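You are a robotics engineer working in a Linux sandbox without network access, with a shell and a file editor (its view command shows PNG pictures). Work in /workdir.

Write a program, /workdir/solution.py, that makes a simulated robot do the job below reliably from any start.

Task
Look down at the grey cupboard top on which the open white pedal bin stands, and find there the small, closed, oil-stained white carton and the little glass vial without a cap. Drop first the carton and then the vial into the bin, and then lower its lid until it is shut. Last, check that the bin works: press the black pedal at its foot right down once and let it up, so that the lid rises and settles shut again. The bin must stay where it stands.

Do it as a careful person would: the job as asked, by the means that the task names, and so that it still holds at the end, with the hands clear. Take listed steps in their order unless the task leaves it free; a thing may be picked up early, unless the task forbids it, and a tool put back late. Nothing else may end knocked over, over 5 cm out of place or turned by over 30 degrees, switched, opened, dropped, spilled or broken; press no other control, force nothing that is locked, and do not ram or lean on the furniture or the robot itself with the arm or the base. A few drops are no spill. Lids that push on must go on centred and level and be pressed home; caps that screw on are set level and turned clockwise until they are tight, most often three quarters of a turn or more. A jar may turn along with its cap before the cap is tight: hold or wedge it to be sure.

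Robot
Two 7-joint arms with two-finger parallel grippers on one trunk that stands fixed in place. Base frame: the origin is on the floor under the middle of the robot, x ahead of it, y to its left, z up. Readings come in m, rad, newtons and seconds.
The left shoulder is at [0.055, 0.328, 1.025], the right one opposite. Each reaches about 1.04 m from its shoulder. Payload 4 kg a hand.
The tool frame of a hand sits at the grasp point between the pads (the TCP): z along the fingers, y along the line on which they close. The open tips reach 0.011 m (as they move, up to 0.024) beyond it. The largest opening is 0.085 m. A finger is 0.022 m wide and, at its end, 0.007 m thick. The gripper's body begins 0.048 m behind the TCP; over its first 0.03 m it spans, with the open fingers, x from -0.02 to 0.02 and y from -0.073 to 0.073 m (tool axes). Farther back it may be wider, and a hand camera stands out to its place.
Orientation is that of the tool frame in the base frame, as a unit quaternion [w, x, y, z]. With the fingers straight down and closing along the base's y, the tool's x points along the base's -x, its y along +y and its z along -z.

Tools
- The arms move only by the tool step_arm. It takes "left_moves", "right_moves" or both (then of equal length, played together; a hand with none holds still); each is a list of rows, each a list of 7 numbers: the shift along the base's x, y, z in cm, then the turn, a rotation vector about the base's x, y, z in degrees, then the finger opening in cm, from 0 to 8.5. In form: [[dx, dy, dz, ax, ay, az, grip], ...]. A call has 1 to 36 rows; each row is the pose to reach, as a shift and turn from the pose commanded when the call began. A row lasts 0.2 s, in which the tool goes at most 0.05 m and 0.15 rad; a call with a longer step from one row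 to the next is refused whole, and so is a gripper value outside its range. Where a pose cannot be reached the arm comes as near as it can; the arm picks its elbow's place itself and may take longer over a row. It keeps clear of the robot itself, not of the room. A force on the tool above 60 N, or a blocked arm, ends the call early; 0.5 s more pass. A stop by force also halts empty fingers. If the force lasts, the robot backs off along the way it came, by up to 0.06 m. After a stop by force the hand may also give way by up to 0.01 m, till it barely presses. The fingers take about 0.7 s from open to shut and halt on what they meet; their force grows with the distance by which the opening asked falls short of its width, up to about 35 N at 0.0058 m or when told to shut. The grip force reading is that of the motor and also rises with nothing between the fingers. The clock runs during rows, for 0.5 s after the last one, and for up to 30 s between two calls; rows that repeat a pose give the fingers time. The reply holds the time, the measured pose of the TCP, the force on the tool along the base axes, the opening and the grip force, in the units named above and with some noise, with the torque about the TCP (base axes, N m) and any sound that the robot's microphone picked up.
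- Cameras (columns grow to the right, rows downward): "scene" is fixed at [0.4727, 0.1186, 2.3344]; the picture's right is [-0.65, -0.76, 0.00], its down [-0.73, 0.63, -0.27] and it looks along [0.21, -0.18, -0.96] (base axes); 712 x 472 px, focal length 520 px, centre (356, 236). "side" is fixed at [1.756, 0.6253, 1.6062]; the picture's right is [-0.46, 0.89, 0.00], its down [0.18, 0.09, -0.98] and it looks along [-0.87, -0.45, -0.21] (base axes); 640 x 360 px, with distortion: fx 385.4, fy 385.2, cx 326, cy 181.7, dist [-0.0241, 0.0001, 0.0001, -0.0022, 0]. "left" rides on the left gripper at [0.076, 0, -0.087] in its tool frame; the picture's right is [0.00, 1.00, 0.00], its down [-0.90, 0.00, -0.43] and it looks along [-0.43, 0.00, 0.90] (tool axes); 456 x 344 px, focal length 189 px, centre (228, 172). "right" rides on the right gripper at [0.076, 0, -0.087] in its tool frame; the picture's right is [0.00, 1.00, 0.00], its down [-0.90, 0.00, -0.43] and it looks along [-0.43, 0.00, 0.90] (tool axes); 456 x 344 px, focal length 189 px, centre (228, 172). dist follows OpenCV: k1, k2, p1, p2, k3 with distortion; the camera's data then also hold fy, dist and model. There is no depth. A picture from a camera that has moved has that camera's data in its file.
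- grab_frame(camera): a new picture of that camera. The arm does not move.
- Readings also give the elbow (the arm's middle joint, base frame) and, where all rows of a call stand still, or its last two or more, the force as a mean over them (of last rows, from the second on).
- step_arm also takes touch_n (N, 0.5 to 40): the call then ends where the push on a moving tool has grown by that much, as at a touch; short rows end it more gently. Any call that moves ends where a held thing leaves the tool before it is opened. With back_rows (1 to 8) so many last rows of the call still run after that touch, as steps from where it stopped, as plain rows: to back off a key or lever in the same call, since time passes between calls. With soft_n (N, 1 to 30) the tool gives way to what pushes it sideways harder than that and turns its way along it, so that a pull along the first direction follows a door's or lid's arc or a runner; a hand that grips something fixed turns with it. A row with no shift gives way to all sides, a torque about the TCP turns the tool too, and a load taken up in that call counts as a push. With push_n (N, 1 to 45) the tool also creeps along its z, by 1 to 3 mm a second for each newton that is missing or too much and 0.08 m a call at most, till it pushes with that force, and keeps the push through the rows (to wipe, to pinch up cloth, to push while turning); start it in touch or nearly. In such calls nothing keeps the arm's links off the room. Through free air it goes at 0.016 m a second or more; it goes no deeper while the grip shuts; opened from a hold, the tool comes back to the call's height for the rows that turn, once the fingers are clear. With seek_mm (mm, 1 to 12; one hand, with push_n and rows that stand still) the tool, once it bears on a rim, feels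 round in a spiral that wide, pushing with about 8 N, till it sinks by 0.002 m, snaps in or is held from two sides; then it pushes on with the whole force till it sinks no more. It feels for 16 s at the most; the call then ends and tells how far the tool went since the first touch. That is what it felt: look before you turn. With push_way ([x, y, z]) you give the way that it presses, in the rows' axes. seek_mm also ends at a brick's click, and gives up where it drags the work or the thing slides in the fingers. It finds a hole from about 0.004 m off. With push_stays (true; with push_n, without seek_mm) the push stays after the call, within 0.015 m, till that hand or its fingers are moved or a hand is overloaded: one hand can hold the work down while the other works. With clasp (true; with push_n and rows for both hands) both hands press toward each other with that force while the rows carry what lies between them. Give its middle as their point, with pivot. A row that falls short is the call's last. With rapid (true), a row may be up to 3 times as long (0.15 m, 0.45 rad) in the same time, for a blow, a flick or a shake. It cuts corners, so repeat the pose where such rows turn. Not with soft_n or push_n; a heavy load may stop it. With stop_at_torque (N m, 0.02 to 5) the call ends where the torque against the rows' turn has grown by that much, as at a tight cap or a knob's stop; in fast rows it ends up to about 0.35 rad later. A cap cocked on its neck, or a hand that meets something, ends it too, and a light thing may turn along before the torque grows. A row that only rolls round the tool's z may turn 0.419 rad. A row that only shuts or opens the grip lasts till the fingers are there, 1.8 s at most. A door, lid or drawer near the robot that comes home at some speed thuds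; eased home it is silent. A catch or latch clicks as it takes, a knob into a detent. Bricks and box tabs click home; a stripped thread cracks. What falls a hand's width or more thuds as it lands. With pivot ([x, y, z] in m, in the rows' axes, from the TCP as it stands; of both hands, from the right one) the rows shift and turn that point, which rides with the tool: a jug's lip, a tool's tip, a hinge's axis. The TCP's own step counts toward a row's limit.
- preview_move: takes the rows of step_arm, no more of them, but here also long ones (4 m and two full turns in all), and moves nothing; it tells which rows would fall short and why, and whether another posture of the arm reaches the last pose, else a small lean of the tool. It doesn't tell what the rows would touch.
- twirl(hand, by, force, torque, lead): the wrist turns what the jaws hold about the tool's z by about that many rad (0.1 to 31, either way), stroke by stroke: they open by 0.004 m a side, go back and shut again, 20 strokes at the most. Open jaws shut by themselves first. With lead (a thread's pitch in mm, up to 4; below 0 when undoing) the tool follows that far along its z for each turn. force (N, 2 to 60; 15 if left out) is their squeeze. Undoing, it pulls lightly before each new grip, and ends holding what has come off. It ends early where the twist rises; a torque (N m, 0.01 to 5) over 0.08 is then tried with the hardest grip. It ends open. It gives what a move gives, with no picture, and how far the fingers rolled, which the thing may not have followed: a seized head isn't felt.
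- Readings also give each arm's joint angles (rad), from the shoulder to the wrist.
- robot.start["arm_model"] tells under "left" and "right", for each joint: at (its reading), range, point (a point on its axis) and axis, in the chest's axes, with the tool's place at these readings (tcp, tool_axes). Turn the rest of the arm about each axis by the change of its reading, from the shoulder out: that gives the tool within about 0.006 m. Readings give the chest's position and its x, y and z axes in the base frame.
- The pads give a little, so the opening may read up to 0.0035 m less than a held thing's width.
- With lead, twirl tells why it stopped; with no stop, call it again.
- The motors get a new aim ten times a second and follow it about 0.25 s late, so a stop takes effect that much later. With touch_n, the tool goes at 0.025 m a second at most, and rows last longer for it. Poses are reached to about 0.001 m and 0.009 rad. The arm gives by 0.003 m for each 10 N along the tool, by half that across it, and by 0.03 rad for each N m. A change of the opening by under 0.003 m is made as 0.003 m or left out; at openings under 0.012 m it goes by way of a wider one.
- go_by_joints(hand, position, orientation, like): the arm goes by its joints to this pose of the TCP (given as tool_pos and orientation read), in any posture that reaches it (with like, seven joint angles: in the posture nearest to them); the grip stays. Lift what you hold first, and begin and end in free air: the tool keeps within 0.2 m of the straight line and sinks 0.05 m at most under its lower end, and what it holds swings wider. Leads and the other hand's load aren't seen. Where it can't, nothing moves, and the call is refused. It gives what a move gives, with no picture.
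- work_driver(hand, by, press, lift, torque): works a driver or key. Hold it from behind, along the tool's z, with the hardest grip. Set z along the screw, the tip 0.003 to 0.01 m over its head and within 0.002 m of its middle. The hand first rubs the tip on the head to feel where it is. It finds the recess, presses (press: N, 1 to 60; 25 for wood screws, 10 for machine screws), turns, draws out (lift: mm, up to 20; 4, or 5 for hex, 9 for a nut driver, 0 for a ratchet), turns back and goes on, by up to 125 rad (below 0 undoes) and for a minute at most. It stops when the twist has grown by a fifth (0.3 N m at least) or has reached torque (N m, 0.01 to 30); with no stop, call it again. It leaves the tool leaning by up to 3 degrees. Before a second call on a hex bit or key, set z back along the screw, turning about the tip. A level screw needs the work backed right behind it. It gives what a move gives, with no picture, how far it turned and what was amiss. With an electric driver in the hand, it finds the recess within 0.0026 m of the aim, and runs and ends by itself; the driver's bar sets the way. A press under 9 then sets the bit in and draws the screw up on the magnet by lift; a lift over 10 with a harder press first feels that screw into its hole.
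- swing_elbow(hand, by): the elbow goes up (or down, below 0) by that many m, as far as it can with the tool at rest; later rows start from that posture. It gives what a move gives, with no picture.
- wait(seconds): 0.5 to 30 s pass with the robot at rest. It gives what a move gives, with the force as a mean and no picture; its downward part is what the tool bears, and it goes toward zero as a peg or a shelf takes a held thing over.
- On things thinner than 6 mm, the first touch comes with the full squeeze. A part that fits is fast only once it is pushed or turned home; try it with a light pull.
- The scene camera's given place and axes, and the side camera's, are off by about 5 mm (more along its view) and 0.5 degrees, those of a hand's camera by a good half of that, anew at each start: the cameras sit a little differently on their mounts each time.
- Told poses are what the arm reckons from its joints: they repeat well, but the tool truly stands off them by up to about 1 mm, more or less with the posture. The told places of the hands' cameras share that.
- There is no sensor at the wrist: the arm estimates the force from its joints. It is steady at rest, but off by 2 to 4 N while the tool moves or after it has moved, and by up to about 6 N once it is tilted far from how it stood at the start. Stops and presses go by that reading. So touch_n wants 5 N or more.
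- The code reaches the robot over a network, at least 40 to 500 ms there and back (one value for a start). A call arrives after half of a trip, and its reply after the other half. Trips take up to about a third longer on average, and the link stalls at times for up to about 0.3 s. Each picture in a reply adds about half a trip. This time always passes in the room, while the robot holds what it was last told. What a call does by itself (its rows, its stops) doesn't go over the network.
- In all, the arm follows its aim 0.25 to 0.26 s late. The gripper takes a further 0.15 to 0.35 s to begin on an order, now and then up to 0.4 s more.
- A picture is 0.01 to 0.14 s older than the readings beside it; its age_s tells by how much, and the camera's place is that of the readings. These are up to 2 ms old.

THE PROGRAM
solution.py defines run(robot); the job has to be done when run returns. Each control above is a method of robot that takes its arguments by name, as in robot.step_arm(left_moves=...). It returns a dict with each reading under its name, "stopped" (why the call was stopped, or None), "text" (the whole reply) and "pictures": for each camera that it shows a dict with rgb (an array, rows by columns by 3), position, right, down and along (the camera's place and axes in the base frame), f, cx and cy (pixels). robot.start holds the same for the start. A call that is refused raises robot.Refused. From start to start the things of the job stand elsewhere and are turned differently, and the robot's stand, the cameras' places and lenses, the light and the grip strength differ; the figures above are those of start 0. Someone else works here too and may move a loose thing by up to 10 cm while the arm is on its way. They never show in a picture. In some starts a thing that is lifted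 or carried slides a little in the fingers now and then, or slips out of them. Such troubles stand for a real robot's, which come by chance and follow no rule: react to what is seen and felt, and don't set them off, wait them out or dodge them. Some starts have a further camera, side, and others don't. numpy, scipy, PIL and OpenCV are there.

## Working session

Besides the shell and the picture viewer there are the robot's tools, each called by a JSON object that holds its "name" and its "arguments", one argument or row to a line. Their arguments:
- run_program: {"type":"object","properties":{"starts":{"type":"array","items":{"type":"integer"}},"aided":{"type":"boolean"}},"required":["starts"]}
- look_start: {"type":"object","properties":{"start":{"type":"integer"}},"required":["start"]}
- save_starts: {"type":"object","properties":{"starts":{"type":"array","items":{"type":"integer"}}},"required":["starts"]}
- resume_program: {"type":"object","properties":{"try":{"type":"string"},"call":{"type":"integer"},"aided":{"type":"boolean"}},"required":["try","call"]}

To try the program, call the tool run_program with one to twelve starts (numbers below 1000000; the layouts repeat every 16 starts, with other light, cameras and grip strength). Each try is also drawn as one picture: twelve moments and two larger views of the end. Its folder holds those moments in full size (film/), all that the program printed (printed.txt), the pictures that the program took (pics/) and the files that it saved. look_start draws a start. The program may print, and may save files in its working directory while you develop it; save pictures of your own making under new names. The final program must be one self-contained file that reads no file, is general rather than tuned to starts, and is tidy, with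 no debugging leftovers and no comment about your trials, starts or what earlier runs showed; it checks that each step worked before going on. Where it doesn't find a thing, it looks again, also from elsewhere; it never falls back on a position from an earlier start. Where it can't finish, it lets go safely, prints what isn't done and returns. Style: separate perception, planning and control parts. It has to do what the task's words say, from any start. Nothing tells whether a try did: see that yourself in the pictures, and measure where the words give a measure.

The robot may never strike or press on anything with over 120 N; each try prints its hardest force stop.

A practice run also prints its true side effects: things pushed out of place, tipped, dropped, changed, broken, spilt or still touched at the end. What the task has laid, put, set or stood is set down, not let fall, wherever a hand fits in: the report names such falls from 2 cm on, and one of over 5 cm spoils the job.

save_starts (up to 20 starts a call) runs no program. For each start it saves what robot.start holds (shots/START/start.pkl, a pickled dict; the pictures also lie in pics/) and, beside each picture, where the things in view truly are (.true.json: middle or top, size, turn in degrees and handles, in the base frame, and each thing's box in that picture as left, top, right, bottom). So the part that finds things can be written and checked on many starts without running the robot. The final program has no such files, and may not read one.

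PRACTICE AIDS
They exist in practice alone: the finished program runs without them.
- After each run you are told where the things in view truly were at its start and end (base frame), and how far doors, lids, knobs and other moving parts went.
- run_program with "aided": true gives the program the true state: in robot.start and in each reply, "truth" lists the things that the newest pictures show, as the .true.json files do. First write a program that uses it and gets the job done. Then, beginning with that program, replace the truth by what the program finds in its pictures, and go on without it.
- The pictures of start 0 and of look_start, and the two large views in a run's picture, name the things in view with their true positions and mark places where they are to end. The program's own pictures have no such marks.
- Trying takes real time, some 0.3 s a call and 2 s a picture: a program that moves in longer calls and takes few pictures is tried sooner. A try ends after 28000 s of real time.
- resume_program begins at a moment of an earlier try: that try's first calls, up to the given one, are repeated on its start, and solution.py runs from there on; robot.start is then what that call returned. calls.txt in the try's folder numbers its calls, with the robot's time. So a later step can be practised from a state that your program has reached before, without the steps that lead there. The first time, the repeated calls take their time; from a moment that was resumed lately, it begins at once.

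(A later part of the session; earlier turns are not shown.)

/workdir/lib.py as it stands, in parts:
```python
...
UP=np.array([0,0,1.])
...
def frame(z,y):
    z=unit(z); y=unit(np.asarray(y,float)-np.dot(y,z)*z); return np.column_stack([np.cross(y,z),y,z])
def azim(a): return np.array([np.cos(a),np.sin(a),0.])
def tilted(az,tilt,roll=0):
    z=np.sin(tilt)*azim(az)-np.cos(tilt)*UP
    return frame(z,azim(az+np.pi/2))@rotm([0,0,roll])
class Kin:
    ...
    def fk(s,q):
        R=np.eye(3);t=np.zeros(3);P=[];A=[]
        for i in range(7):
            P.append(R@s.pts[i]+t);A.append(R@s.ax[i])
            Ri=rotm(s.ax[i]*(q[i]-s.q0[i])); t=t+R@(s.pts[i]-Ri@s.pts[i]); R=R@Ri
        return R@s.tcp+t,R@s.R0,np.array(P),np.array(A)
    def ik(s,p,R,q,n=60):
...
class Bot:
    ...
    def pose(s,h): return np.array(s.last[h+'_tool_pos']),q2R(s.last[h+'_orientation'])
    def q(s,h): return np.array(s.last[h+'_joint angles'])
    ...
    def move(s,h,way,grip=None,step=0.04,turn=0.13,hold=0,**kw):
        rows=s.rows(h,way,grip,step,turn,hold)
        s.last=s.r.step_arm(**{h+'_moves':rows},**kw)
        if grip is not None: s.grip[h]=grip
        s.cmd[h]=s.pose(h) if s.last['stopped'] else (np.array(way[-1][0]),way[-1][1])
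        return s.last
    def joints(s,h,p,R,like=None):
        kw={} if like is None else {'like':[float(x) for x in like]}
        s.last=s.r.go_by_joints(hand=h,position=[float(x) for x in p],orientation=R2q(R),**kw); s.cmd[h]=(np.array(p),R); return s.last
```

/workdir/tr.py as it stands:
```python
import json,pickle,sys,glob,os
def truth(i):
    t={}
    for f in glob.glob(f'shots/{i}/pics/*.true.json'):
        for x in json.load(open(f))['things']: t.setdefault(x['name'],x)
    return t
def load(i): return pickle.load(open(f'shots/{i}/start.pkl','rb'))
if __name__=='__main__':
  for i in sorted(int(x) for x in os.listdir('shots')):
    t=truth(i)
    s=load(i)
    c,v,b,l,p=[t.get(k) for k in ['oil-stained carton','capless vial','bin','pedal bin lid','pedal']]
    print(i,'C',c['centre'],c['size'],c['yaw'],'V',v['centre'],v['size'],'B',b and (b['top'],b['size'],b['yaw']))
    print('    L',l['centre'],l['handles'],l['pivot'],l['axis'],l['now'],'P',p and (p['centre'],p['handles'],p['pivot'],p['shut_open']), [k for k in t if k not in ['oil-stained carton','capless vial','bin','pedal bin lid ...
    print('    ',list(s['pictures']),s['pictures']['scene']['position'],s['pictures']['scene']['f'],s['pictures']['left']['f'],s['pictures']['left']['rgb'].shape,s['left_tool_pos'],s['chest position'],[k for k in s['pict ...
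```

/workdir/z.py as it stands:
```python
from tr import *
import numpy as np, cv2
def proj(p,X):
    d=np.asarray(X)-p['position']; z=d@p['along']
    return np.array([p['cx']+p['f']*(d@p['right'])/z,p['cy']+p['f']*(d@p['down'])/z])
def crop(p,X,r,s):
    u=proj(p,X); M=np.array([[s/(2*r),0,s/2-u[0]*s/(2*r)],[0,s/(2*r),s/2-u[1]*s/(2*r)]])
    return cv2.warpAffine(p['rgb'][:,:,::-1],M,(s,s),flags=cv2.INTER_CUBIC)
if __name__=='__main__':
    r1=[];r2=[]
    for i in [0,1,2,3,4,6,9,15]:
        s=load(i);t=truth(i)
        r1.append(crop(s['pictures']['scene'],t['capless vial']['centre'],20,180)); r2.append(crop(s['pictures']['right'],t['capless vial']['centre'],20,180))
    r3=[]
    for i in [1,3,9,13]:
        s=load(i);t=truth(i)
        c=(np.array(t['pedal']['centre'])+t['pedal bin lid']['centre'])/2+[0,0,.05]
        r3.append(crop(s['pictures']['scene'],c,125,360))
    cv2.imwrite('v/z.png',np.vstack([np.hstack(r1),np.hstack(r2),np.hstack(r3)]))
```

```bash
cd /workdir; ls runs/ runs/002_start0 runs/002_start0/pics; head -c 3500 runs/002_start0/printed.txt; cat runs/002_start0/calls.txt | cut -c1-150
```

```text
runs/:
002_start0

runs/002_start0:
calls.txt
film
film.png
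pics
printed.txt
solution.py

runs/002_start0/pics:
000_left.json
000_left.png
000_right.json
000_right.png
000_scene.json
000_scene.png
000_side.json
000_side.png
014_scene.json
014_scene.png
['Refused', 'start']
left [0.42, 0.3, 1.2] sim [-1.263 -0.381 -0.721  1.668 -0.584  1.384 -2.412] True [0.005 0.179 1.414] 
   real [-1.293 -0.394 -0.73   1.667 -0.599  1.396 -2.396] [0.0081, 0.1728, 1.4121] [0.4198, 0.3003, 1.2002] [0.42 0.3  1.2 ] None 1.7 []
clock: 1.7
left_tool_pos: [0.4198, 0.3003, 1.2002]
left_orientation: [0.246, 0.097, 0.964, -0.023]
left_contact_force: [0.3, -0.4, -0.3]
left_wrist_torque: [-0.12, 0.02, -0.21]
left_width: 0.0852
left_grasp_force: 0.1
left_joint angles: [-1.293, -0.394, -0.73, 1.667, -0.599, 1.396, -2.396]
left_elbow: [0.0081, 0.1728, 1.4121]
right_tool_pos: [0.3739, -0.3351, 1.1296]
right_orientation: [0.001, -0.001, 1.0, 0.001]
right_contact_force: [-0.2, 0.2, 0.0]
right_wrist_torque: [0.01, 0.04, 0.06]
right_width: 0.0852
right_grasp_force: 0.0
right_joint angles: [-1.915, -0.384, -1.332, 1.567, -0.375, 1.662, -2.574]
right_elbow: [0.1049, -0.1729, 1.4131]
left joints allow a turn about the tool's z of: [6.109, -1.222]
chest position: [-0.0001, -0.0002, 1.0249]
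chest axes: [[1.0, 0.0, 0.0], [0.0, 1.0, 0.0], [0.0, 0.0, 1.0]]
dict_keys(['stopped', 'text', 'clock', 'left_tool_pos', 'left_orientation', 'left_contact_force', 'left_wrist_torque', 'left_width', 'left_grasp_force', 'left_joint angles', 'left_elbow', 'right_tool_pos', 'right_orientation', 'right_contact_force', 'right_wrist_torque', 'right_width', 'right_grasp_force', 'right_joint angles', 'right_elbow', "left joints allow a turn about the tool's z of", 'chest position', 'chest axes', 'truth', 'pictures'])
{'stopped': None, 'text': 'left hand would fall short: row 2 (row 2: joint 4 at its end (1 is at the shoulder); short by 0.128 m and 0.0 rad; no clear posture reaches the last pose from here)', 'left hand would fall short': 'row 2 (row 2: joint 4 at its end (1 is at the shoulder); short by 0.128 m and 0.0 rad; no clear posture reaches the last pose from here)', 'truth': [{'name': 'oil-stained carton', 'centre': [0.62, 0.297, 0.88], 'size': [0.038, 0.118, 0.041], 'yaw': 140.0, 'tilt': 0, 'foot_top_z': [0.86, 0.901]}, {'name': 'bin', 'top': [0.692, -0.02, 0.884], 'size': [0.176, 0.176], 'yaw': -135.0}, {'name': 'capless vial', 'centre': [0.65, -0.382, 0.877], 'size': [0.016, 0.016, 0.034], 'yaw': 141.0, 'tilt': 0, 'foot_top_z': [0.86, 0.894]}, {'name': 'pedal bin lid', 'centre': [0.797, -0.125, 1.334], 'handles': [[0.795, -0.123, 1.47]], 'moves': 'turns', 'axis': [0.71, 0.71, 0.0], 'pivot': [0.78, -0.108, 1.209], 'now': 94.0, 'shut_open': [0.0, 94.0]}, {'name': 'pedal', 'centre': [0.586, 0.086, 0.899], 'handles': [[0.584, 0.088, 0.904]], 'moves': 'turns', 'axis': [-0.71, -0.71, 0.0], 'pivot': [0.759, -0.087, 0.896], 'now': -0.0, 'shut_open': [0.0, 6.0]}, {'name': 'carton lid', 'centre': [0.62, 0.297, 0.902], 'handles': [[0.632, 0.287, 0.902]], 'moves': 'turns', 'axis':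 [-0.65, -0.76, 0.0], 'pivot': [0.606, 0.309, 0.902], 'now': -0.0, 'shut_open': [0.0, 165.0]}], 'pictures': {}}
right [0.45, -0.35, 1.2] sim [-1.569 -0.347 -0.9    1.611 -0.614  1.376 -2.388] True [ 0.052 -0.182  1.419] 
   real [-1.56  -0.344 -0.899  1.609 -0.606  1.372 -2.395] [0.0509, -0.184, 1.4192] [0.4502, -0.3503, 1.2005] [ 0.45  -0.35   1.201] None 3.5 []
right [0.58, -0.38, 1.0] sim [-2.554 -0.598 -1.919  1.609 -0.79   1.125 -2.357] True [ 0.254 -0.184  1.369] 
   real [-2.546 -0.606 -1.902  1.609 -0.801  1.131 -2.349] [0.255, -0.1809, 1.367] [0.58, -0.38, 0.9999] [ 0.58 -0.38  1.  ] None 5.9 []
right [0.63, -0.38, 0.94] sim [-2.659 -0.755 -2.017  1.548 -0.928  11 1.7 s step_arm
2 2.0 s preview_move
3 3.5 s step_arm
4 5.9 s step_arm
5 7.0 s step_arm
6 9.6 s step_arm
7 12.2 s step_arm
8 14.6 s step_arm
9 17.1 s step_arm
10 19.9 s step_arm
11 20.1 s grab_frame
12 24.2 s go_by_joints
```

```bash
cd /workdir; cat > solution.py <<'E'
import sys; sys.path.insert(0,'/workdir')
from lib import *
def run(robot):
    b=Bot(robot); np.set_printoptions(precision=3,suppress=True,linewidth=200)
    def T(r,n): return [t for t in r['truth'] if t['name']==n][0]
    def rep(r,h): print(r['clock'],r[h+'_tool_pos'],'F',r[h+'_contact_force'],'w',r[h+'_width'],'lid',T(r,'pedal bin lid')['now'],'pedal',T(r,'pedal')['now'],T(r,'bin')['top'],r['stopped'],{k:v for k,v in r.items() if 'sound' in k or 'hear' in k or 'micro' in k})
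    B=np.array([0.692,-0.02,0]); f=azim(np.radians(135)); a=azim(np.radians(45)); H=B-0.1245*f+1.209*UP
    def lidpose(al,r,side,off=0.012):
        al=np.radians(al); u=np.cos(al)*f+np.sin(al)*UP; n=-np.sin(al)*f+np.cos(al)*UP
        return H+r*u+off*n-side*a, np.column_stack([u,np.cross(a,u),a])
    p,R=lidpose(94,0.125,0.25)
    k=b.kin['right']; q,ok=k.ik(p,R,[2.04,-0.733,1.047,1.618,0.653,1.874,2.238],200); print(q,ok,k.fk(q)[2][3])
    b.move('right',[(np.array([0.45,-0.35,1.33]),tilted(0.3,0.8))])
    rep(b.joints('right',p,R),'right'); print(b.q('right'),b.last['right_elbow'])
    robot.grab_frame(camera='right')
    b.move('left',[(np.array([0.45,0.1,1.35]),tilted(-1.0,0.9))]); robot.grab_frame(camera='left')
    rep(b.move('right',[lidpose(94,0.125,0.125)]),'right')
    robot.grab_frame(camera='right');robot.grab_frame(camera='left')
    b.move('left',[(np.array([0.4,0.3,1.2]),tilted(-0.5,0.5))])
    for al in [85,80,75,70,60,50]:
        rep(b.move('right',[lidpose(al,0.125,0.125)],step=0.005),'right')
    rep(b.move('right',[lidpose(50,0.125,0.2)]),'right')
    for i in range(6): r=robot.wait(seconds=0.5); rep(r,'right')
    print(r['text'][-400:])
    b.move('right',[lidpose(50,0.125,0.3)])
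    R=tilted(np.radians(-45),np.radians(30)); P=B+0.158*f+0.904*UP
    p=P-R[:,2]*0.024+0.008*UP
    b.move('left',[(p-0.12*R[:,2],R)],grip=0); robot.grab_frame(camera='left')
    b.move('left',[(p,R)]); robot.grab_frame(camera='left')
    for i in range(1,16):
        r=b.move('left',[(p-0.003*i*UP,R)],hold=2); rep(r,'left')
        if r['left_contact_force'][2]>35: break
    robot.grab_frame(camera='scene');robot.grab_frame(camera='left')
    rep(b.move('left',[(p,R)]),'left')
    for i in range(6): r=robot.wait(seconds=0.5); rep(r,'left')
E
```

```text
(no output)
```

{"name": "run_program", "arguments": {
  "starts": [0],
  "aided": true
}}

```text
start 0: the program ran to its end; ended at 75 s after 51 calls; force stops 0; side effects: none; picture: runs/003_start0/film.png
truly, at the start (base frame, m): oil-stained carton middle [0.62, 0.297, 0.88], turned 140.0 degrees; bin top [0.692, -0.02, 0.884], turned -135.0 degrees; capless vial middle [0.65, -0.382, 0.877], turned 141.0 degrees; pedal bin lid middle [0.797, -0.125, 1.334], turned to 94.0 degrees (shut 0.0, open 94.0); pedal middle [0.586, 0.086, 0.899], turned to -0.0 degrees (shut 0.0, open 6.0); carton lid middle [0.62, 0.297, 0.902], turned to -0.0 degrees (shut 0.0, open 165.0)
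truly, at the end (base frame, m): oil-stained carton middle [0.62, 0.297, 0.88], turned 140.0 degrees; capless vial middle [0.65, -0.382, 0.877], turned 141.0 degrees; pedal bin lid middle [0.691, -0.019, 1.223], turned to -0.0 degrees (shut 0.0, open 94.0); pedal middle [0.586, 0.086, 0.899], turned to -0.0 degrees (shut 0.0, open 6.0); pedal bin middle [0.692, -0.02, 1.032], turned -135.0 degrees; carton lid middle [0.62, 0.297, 0.902], turned to -0.0 degrees (shut 0.0, open 165.0); roll of bin bags middle [0.881, 0.05, 0.886], turned -86.0 degrees; pack of surface wipes middle [0.862, 0.33, 0.886], turned -93.0 degrees
truly, parts that move: pedal bin lid turns from 0 (shut) to 94 (open) degrees: 94 at the start, -0 to 94 on the way, -0 at the end; pedal turns from 0 (shut) to 6 (open) degrees: -0 at the start, -0 to 6.5 on the way, -0 at the end; carton lid turns from 0 (shut) to 165 (open) degrees: -0 at the start, -0 to -0 on the way, -0 at the end; rear dust flap turns from 0 (shut) to 150 (open) degrees: -0 at the start, -0 to -0 on the way, -0 at the end
, -0.41, 1.904, -1.778, 1.068, 2.763]
right_elbow: [0.09, -0.3602, 1.4429]
chest position: [-0.0001, -0.0002, 1.0249]
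chest axes: [[1.0, 0.0, 0.0], [0.0, 1.0, 0.0], [0.0, 0.0, 1.0]]
47.6 [0.5721, 0.1005, 0.9301] F [-0.9, 1.3, 3.0] w 0.0 lid -0.0 pedal 0.0 [0.692, -0.02, 0.884] None {}
49.0 [0.572, 0.1005, 0.93] F [-2.2, 1.9, 6.8] w 0.0 lid -0.0 pedal 0.0 [0.692, -0.02, 0.884] None {}
50.3 [0.572, 0.1005, 0.93] F [-4.0, 2.8, 11.4] w 0.0 lid -0.0 pedal 0.0 [0.692, -0.02, 0.884] None {}
51.6 [0.5718, 0.1005, 0.9289] F [-5.2, 3.5, 14.5] w 0.0 lid 2.2 pedal 0.2 [0.692, -0.02, 0.884] None {}
52.9 [0.5719, 0.1006, 0.9255] F [-4.6, 2.8, 14.5] w 0.0 lid 9.9 pedal 0.9 [0.692, -0.02, 0.884] None {}
54.3 [0.572, 0.1008, 0.9223] F [-4.0, 3.0, 13.8] w 0.0 lid 17.9 pedal 1.7 [0.692, -0.02, 0.884] None {}
55.6 [0.5719, 0.1008, 0.9193] F [-3.5, 2.7, 13.0] w 0.0 lid 24.6 pedal 2.3 [0.692, -0.02, 0.884] None {}
56.9 [0.572, 0.1005, 0.9152] F [-2.5, 3.1, 11.7] w 0.0 lid 33.9 pedal 3.2 [0.692, -0.02, 0.884] None {}
58.2 [0.5722, 0.1006, 0.9115] F [-1.8, 2.6, 10.8] w 0.0 lid 42.2 pedal 4.0 [0.692, -0.02, 0.884] None {'heard': 'click'}
59.5 [0.5722, 0.1002, 0.9079] F [-1.9, 2.7, 9.5] w 0.0 lid 50.6 pedal 4.8 [0.692, -0.02, 0.884] None {}
60.9 [0.5724, 0.1004, 0.9043] F [-1.6, 1.7, 8.2] w 0.0 lid 59.2 pedal 5.6 [0.692, -0.02, 0.884] None {}
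62.2 [0.5727, 0.1, 0.9005] F [0.4, 0.2, 7.3] w 0.0 lid 67.6 pedal 6.4 [0.692, -0.02, 0.884] None {}
63.5 [0.5726, 0.1, 0.9002] F [-1.7, 1.2, 12.6] w 0.0 lid 68.2 pedal 6.5 [0.692, -0.02, 0.884] None {}
64.8 [0.5726, 0.1, 0.9001] F [-2.9, 1.8, 15.9] w 0.0 lid 68.2 pedal 6.5 [0.692, -0.02, 0.884] None {}
66.2 [0.5726, 0.1, 0.9] F [-4.6, 2.7, 20.8] w 0.0 lid 68.3 pedal 6.5 [0.692, -0.02, 0.884] None {}
67.9 [0.5717, 0.1011, 0.9322] F [-0.9, -0.1, -1.1] w 0.0 lid 54.7 pedal -0.0 [0.692, -0.02, 0.884] None {}
69.2 [0.5719, 0.1001, 0.9328] F [-0.9, 0.3, -0.6] w 0.0 lid -0.0 pedal -0.0 [0.692, -0.02, 0.884] None {'heard': 'thud'}
70.4 [0.5719, 0.1001, 0.9327] F [-0.9, 0.3, -0.6] w 0.0 lid -0.0 pedal -0.0 [0.692, -0.02, 0.884] None {}
71.6 [0.5719, 0.1001, 0.9328] F [-0.8, 0.3, -0.6] w 0.0 lid -0.0 pedal -0.0 [0.692, -0.02, 0.884] None {}
72.8 [0.5719, 0.1001, 0.9328] F [-0.9, 0.3, -0.6] w 0.0 lid -0.0 pedal -0.0 [0.692, -0.02, 0.884] None {}
74.0 [0.5719, 0.1001, 0.9328] F [-0.8, 0.3, -0.6] w 0.0 lid -0.0 pedal -0.0 [0.692, -0.02, 0.884] None {}
75.3 [0.5719, 0.1001, 0.9328] F [-0.8, 0.2, -0.6] w 0.0 lid -0.0 pedal -0.0 [0.692, -0.02, 0.884] None {}
```

```bash
cd /workdir; head -22 runs/003_start0/printed.txt | cut -c1-170; ls runs/003_start0/pics/*.png | tail -8
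cat > sheet.py <<'E'
import sys,glob,cv2,numpy as np,os
def sheet(files,out,cols=3,w=456,h=344):
    ims=[]
    for f in files:
        im=cv2.resize(cv2.imread(f),(w,h),interpolation=cv2.INTER_AREA); cv2.putText(im,'/'.join(f.split('/')[-3::2])[:-4],(3,14),0,0.5,(0,255,255),1); ims.append(im)
    while len(ims)%cols: ims.append(np.zeros_like(ims[0]))
    cv2.imwrite(out,np.vstack([np.hstack(ims[i:i+cols]) for i in range(0,len(ims),cols)]))
if __name__=='__main__': sheet(sys.argv[2:],'v/sheet.png',int(sys.argv[1]))
E
python3 sheet.py 4 $(ls runs/003_start0/pics/*.png | tail -8)
```

```text
[ 1.723 -0.916  1.286  1.715 -0.339  0.368  1.122] True [ 0.12  -0.655  1.286]
14.7 [0.6178, -0.2993, 1.3324] F [-1.3, -2.9, 1.4] w 0.0852 lid 94.0 pedal -0.0 [0.692, -0.02, 0.884] None {}
[-0.838  0.246 -0.414  1.672 -1.59   1.208  1.848] [0.1229, -0.408, 1.4342]
20.0 [0.7065, -0.2107, 1.3329] F [-0.9, -3.1, 1.4] w 0.0852 lid 94.0 pedal -0.0 [0.692, -0.02, 0.884] None {}
24.3 [0.6925, -0.1973, 1.3342] F [-0.6, -2.8, 1.9] w 0.0852 lid 94.0 pedal -0.0 [0.692, -0.02, 0.884] None {}
25.6 [0.6843, -0.1893, 1.3343] F [-0.6, -3.3, 0.5] w 0.0852 lid 94.0 pedal -0.0 [0.692, -0.02, 0.884] None {}
26.9 [0.6768, -0.1823, 1.3326] F [-0.2, -4.7, 1.8] w 0.0852 lid 92.0 pedal -0.0 [0.692, -0.02, 0.884] None {}
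28.2 [0.6686, -0.174, 1.3304] F [-0.9, -3.0, 2.1] w 0.0852 lid 86.7 pedal -0.0 [0.692, -0.02, 0.884] None {}
30.0 [0.6544, -0.1591, 1.3236] F [-0.8, -3.6, 2.6] w 0.0852 lid 76.6 pedal -0.0 [0.692, -0.02, 0.884] None {}
31.7 [0.6414, -0.1462, 1.3126] F [-1.5, -3.6, 2.7] w 0.0852 lid 58.3 pedal -0.0 [0.692, -0.02, 0.884] None {}
32.8 [0.588, -0.1989, 1.3124] F [-1.0, -2.9, 1.8] w 0.0852 lid -0.0 pedal -0.0 [0.692, -0.02, 0.884] None {'heard': 'thud'}
34.0 [0.5885, -0.1988, 1.3123] F [-0.9, -2.3, 1.9] w 0.0852 lid -0.0 pedal -0.0 [0.692, -0.02, 0.884] None {}
35.2 [0.5884, -0.1987, 1.3124] F [-0.9, -2.3, 1.9] w 0.0852 lid -0.0 pedal -0.0 [0.692, -0.02, 0.884] None {}
36.5 [0.5884, -0.1988, 1.3124] F [-1.0, -2.3, 1.9] w 0.0852 lid -0.0 pedal -0.0 [0.692, -0.02, 0.884] None {}
37.7 [0.5884, -0.1988, 1.3124] F [-0.9, -2.3, 1.9] w 0.0852 lid -0.0 pedal -0.0 [0.692, -0.02, 0.884] None {}
38.9 [0.5884, -0.1988, 1.3124] F [-1.0, -2.4, 1.9] w 0.0852 lid -0.0 pedal -0.0 [0.692, -0.02, 0.884] None {}
40.1 [0.5884, -0.1988, 1.3124] F [-0.9, -2.4, 1.8] w 0.0852 lid -0.0 pedal -0.0 [0.692, -0.02, 0.884] None {}
, 0.522, 0.478, 0.706]
right_contact_force: [-0.9, -2.4, 1.8]
right_mean force: [-0.95, -2.36, 1.86]
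right_wrist_torque: [-0.25, -0.05, 0.07]
right_width: 0.0852
runs/003_start0/pics/004_right.png
runs/003_start0/pics/006_left.png
runs/003_start0/pics/009_right.png
runs/003_start0/pics/010_left.png
runs/003_start0/pics/031_left.png
runs/003_start0/pics/033_left.png
runs/003_start0/pics/053_scene.png
runs/003_start0/pics/054_left.png
```

View /workdir/v/sheet.png

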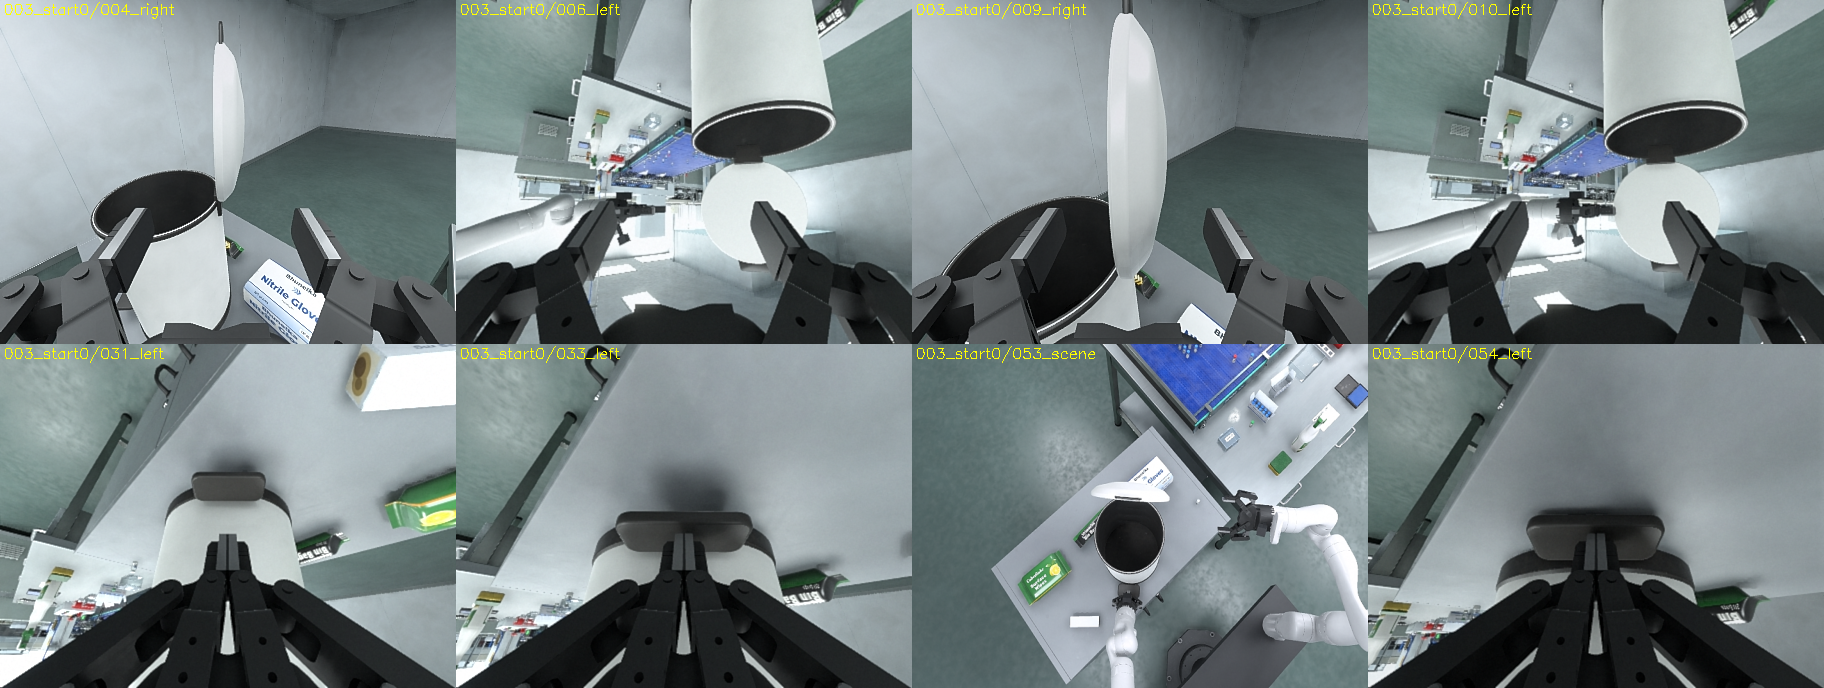

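```bash
cd /workdir; cat > solution.py <<'E'
import sys; sys.path.insert(0,'/workdir')
from lib import *
def run(robot):
    b=Bot(robot); np.set_printoptions(precision=3,suppress=True,linewidth=200)
    out=[]
    def shot(c):
        p=robot.grab_frame(camera=c)['pictures'][c]; out.append((p,{h:(b.pose(h),b.q(h),b.last[h+'_width']) for h in('left','right')}))
    b.joints('right',np.array([0.36,-0.2,1.1]),tilted(0,0.0))
    b.joints('left',np.array([0.33,0.03,1.2]),frame([0,-1,0],[1,0,0]))
    shot('left')
    b.joints('right',np.array([0.36,-0.2,1.1]),tilted(0,0.0,np.pi/2)); shot('left')
    b.move('right',[b.cmd['right']],grip=0,hold=4); shot('left')
    b.joints('right',np.array([0.36,-0.4,1.2]),tilted(0,0.0))
    b.joints('left',np.array([0.42,0.25,1.38]),tilted(-0.8,np.radians(80),np.pi)); shot('left')
    b.joints('left',np.array([0.52,0.15,1.02]),tilted(-0.8,np.radians(40),np.pi)); shot('left')
    b.joints('left',np.array([0.42,0.25,1.3]),tilted(-0.8,np.radians(60),np.pi))
    b.joints('left',np.array([0.66,0.02,1.36]),tilted(-0.5,np.radians(60),np.pi)); shot('left')
    pickle.dump(out,open('/workdir/geo.pkl','wb'))
E
```

```text
(no output)
```

{"name": "run_program", "arguments": {
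  "starts": [0]
}}

```text
start 0: the program ran to its end; ended at 52 s after 15 calls; force stops 0; side effects: none; picture: runs/004_start0/film.png
truly, at the start (base frame, m): oil-stained carton middle [0.62, 0.297, 0.88], turned 140.0 degrees; bin top [0.692, -0.02, 0.884], turned -135.0 degrees; capless vial middle [0.65, -0.382, 0.877], turned 141.0 degrees; pedal bin lid middle [0.797, -0.125, 1.334], turned to 94.0 degrees (shut 0.0, open 94.0); pedal middle [0.586, 0.086, 0.899], turned to -0.0 degrees (shut 0.0, open 6.0); carton lid middle [0.62, 0.297, 0.902], turned to -0.0 degrees (shut 0.0, open 165.0)
truly, at the end (base frame, m): oil-stained carton middle [0.62, 0.297, 0.88], turned 140.0 degrees; bin top [0.692, -0.02, 0.884], turned -135.0 degrees; capless vial middle [0.65, -0.382, 0.877], turned 141.0 degrees; pedal bin lid middle [0.797, -0.125, 1.334], turned to 94.0 degrees (shut 0.0, open 94.0); pedal middle [0.586, 0.086, 0.899], turned to -0.0 degrees (shut 0.0, open 6.0); pedal bin middle [0.692, -0.02, 1.032], turned -135.0 degrees
truly, parts that move: pedal bin lid turns from 0 (shut) to 94 (open) degrees: 94 at the start, 94 to 94 on the way, 94 at the end; pedal turns from 0 (shut) to 6 (open) degrees: -0 at the start, -0 to -0 on the way, -0 at the end; carton lid turns from 0 (shut) to 165 (open) degrees: -0 at the start, -0 to -0 on the way, -0 at the end
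```

```bash
cd /workdir; cat > geo.py <<'E'
from lib import *
from z import proj
out=pickle.load(open('geo.pkl','rb'))
ims=[]
S=1.5
def big(p): return cv2.resize(p['rgb'][:,:,::-1],None,fx=S,fy=S,interpolation=cv2.INTER_CUBIC)
def dot(im,p,X,c=(0,0,255),r=1): u=proj(p,X)*S; cv2.circle(im,(int(u[0]),int(u[1])),r,c,-1)
for i in range(3):
    p,st=out[i]; im=big(p); (t,R),q,w=st['right']
    for a in np.arange(-0.12,0.121,0.02):
        for z in np.arange(-0.30,0.021,0.02):
            X=t+R@([a,0,z] if i==0 else [0,a,z]); dot(im,p,X,(0,255,255) if (abs(a)<1e-6 or abs(z/0.1-round(z/0.1))<1e-3) else (0,0,255))
    ims.append(im)
B=np.array([0.692,-0.02,0]); f=azim(np.radians(135)); a=azim(np.radians(45)); H=B-0.1245*f+1.209*UP
al=np.radians(94);u=np.cos(al)*f+np.sin(al)*UP; n=-np.sin(al)*f+np.cos(al)*UP
for i in range(3,6):
    p,st=out[i]; im=big(p)
    for t in np.linspace(0,2*np.pi,48):
        if i!=4:
            dot(im,p,B+0.125*azim(t)+1.205*UP); dot(im,p,B+0.110*azim(t)+1.205*UP,(0,255,0))
            dot(im,p,H+u*(0.1245+0.125*np.cos(t))+0.125*np.sin(t)*a)
        dot(im,p,B+0.125*azim(t)+0.86*UP)
    for r in (0.25,0.274):
        for s in(-0.04,-0.03,0.03,0.04): dot(im,p,H+u*r+s*a+0.003*n,(0,255,0))
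    for r in (0.13,0.18):
        for s in(-0.045,0,0.045): dot(im,p,B+r*f+s*a+0.904*UP,(0,255,0))
    ims.append(im)
cv2.imwrite('v/z.png',np.vstack([np.hstack(ims[:3]),np.hstack(ims[3:])]))
E
python3 geo.py
```

```text
(no output)
```

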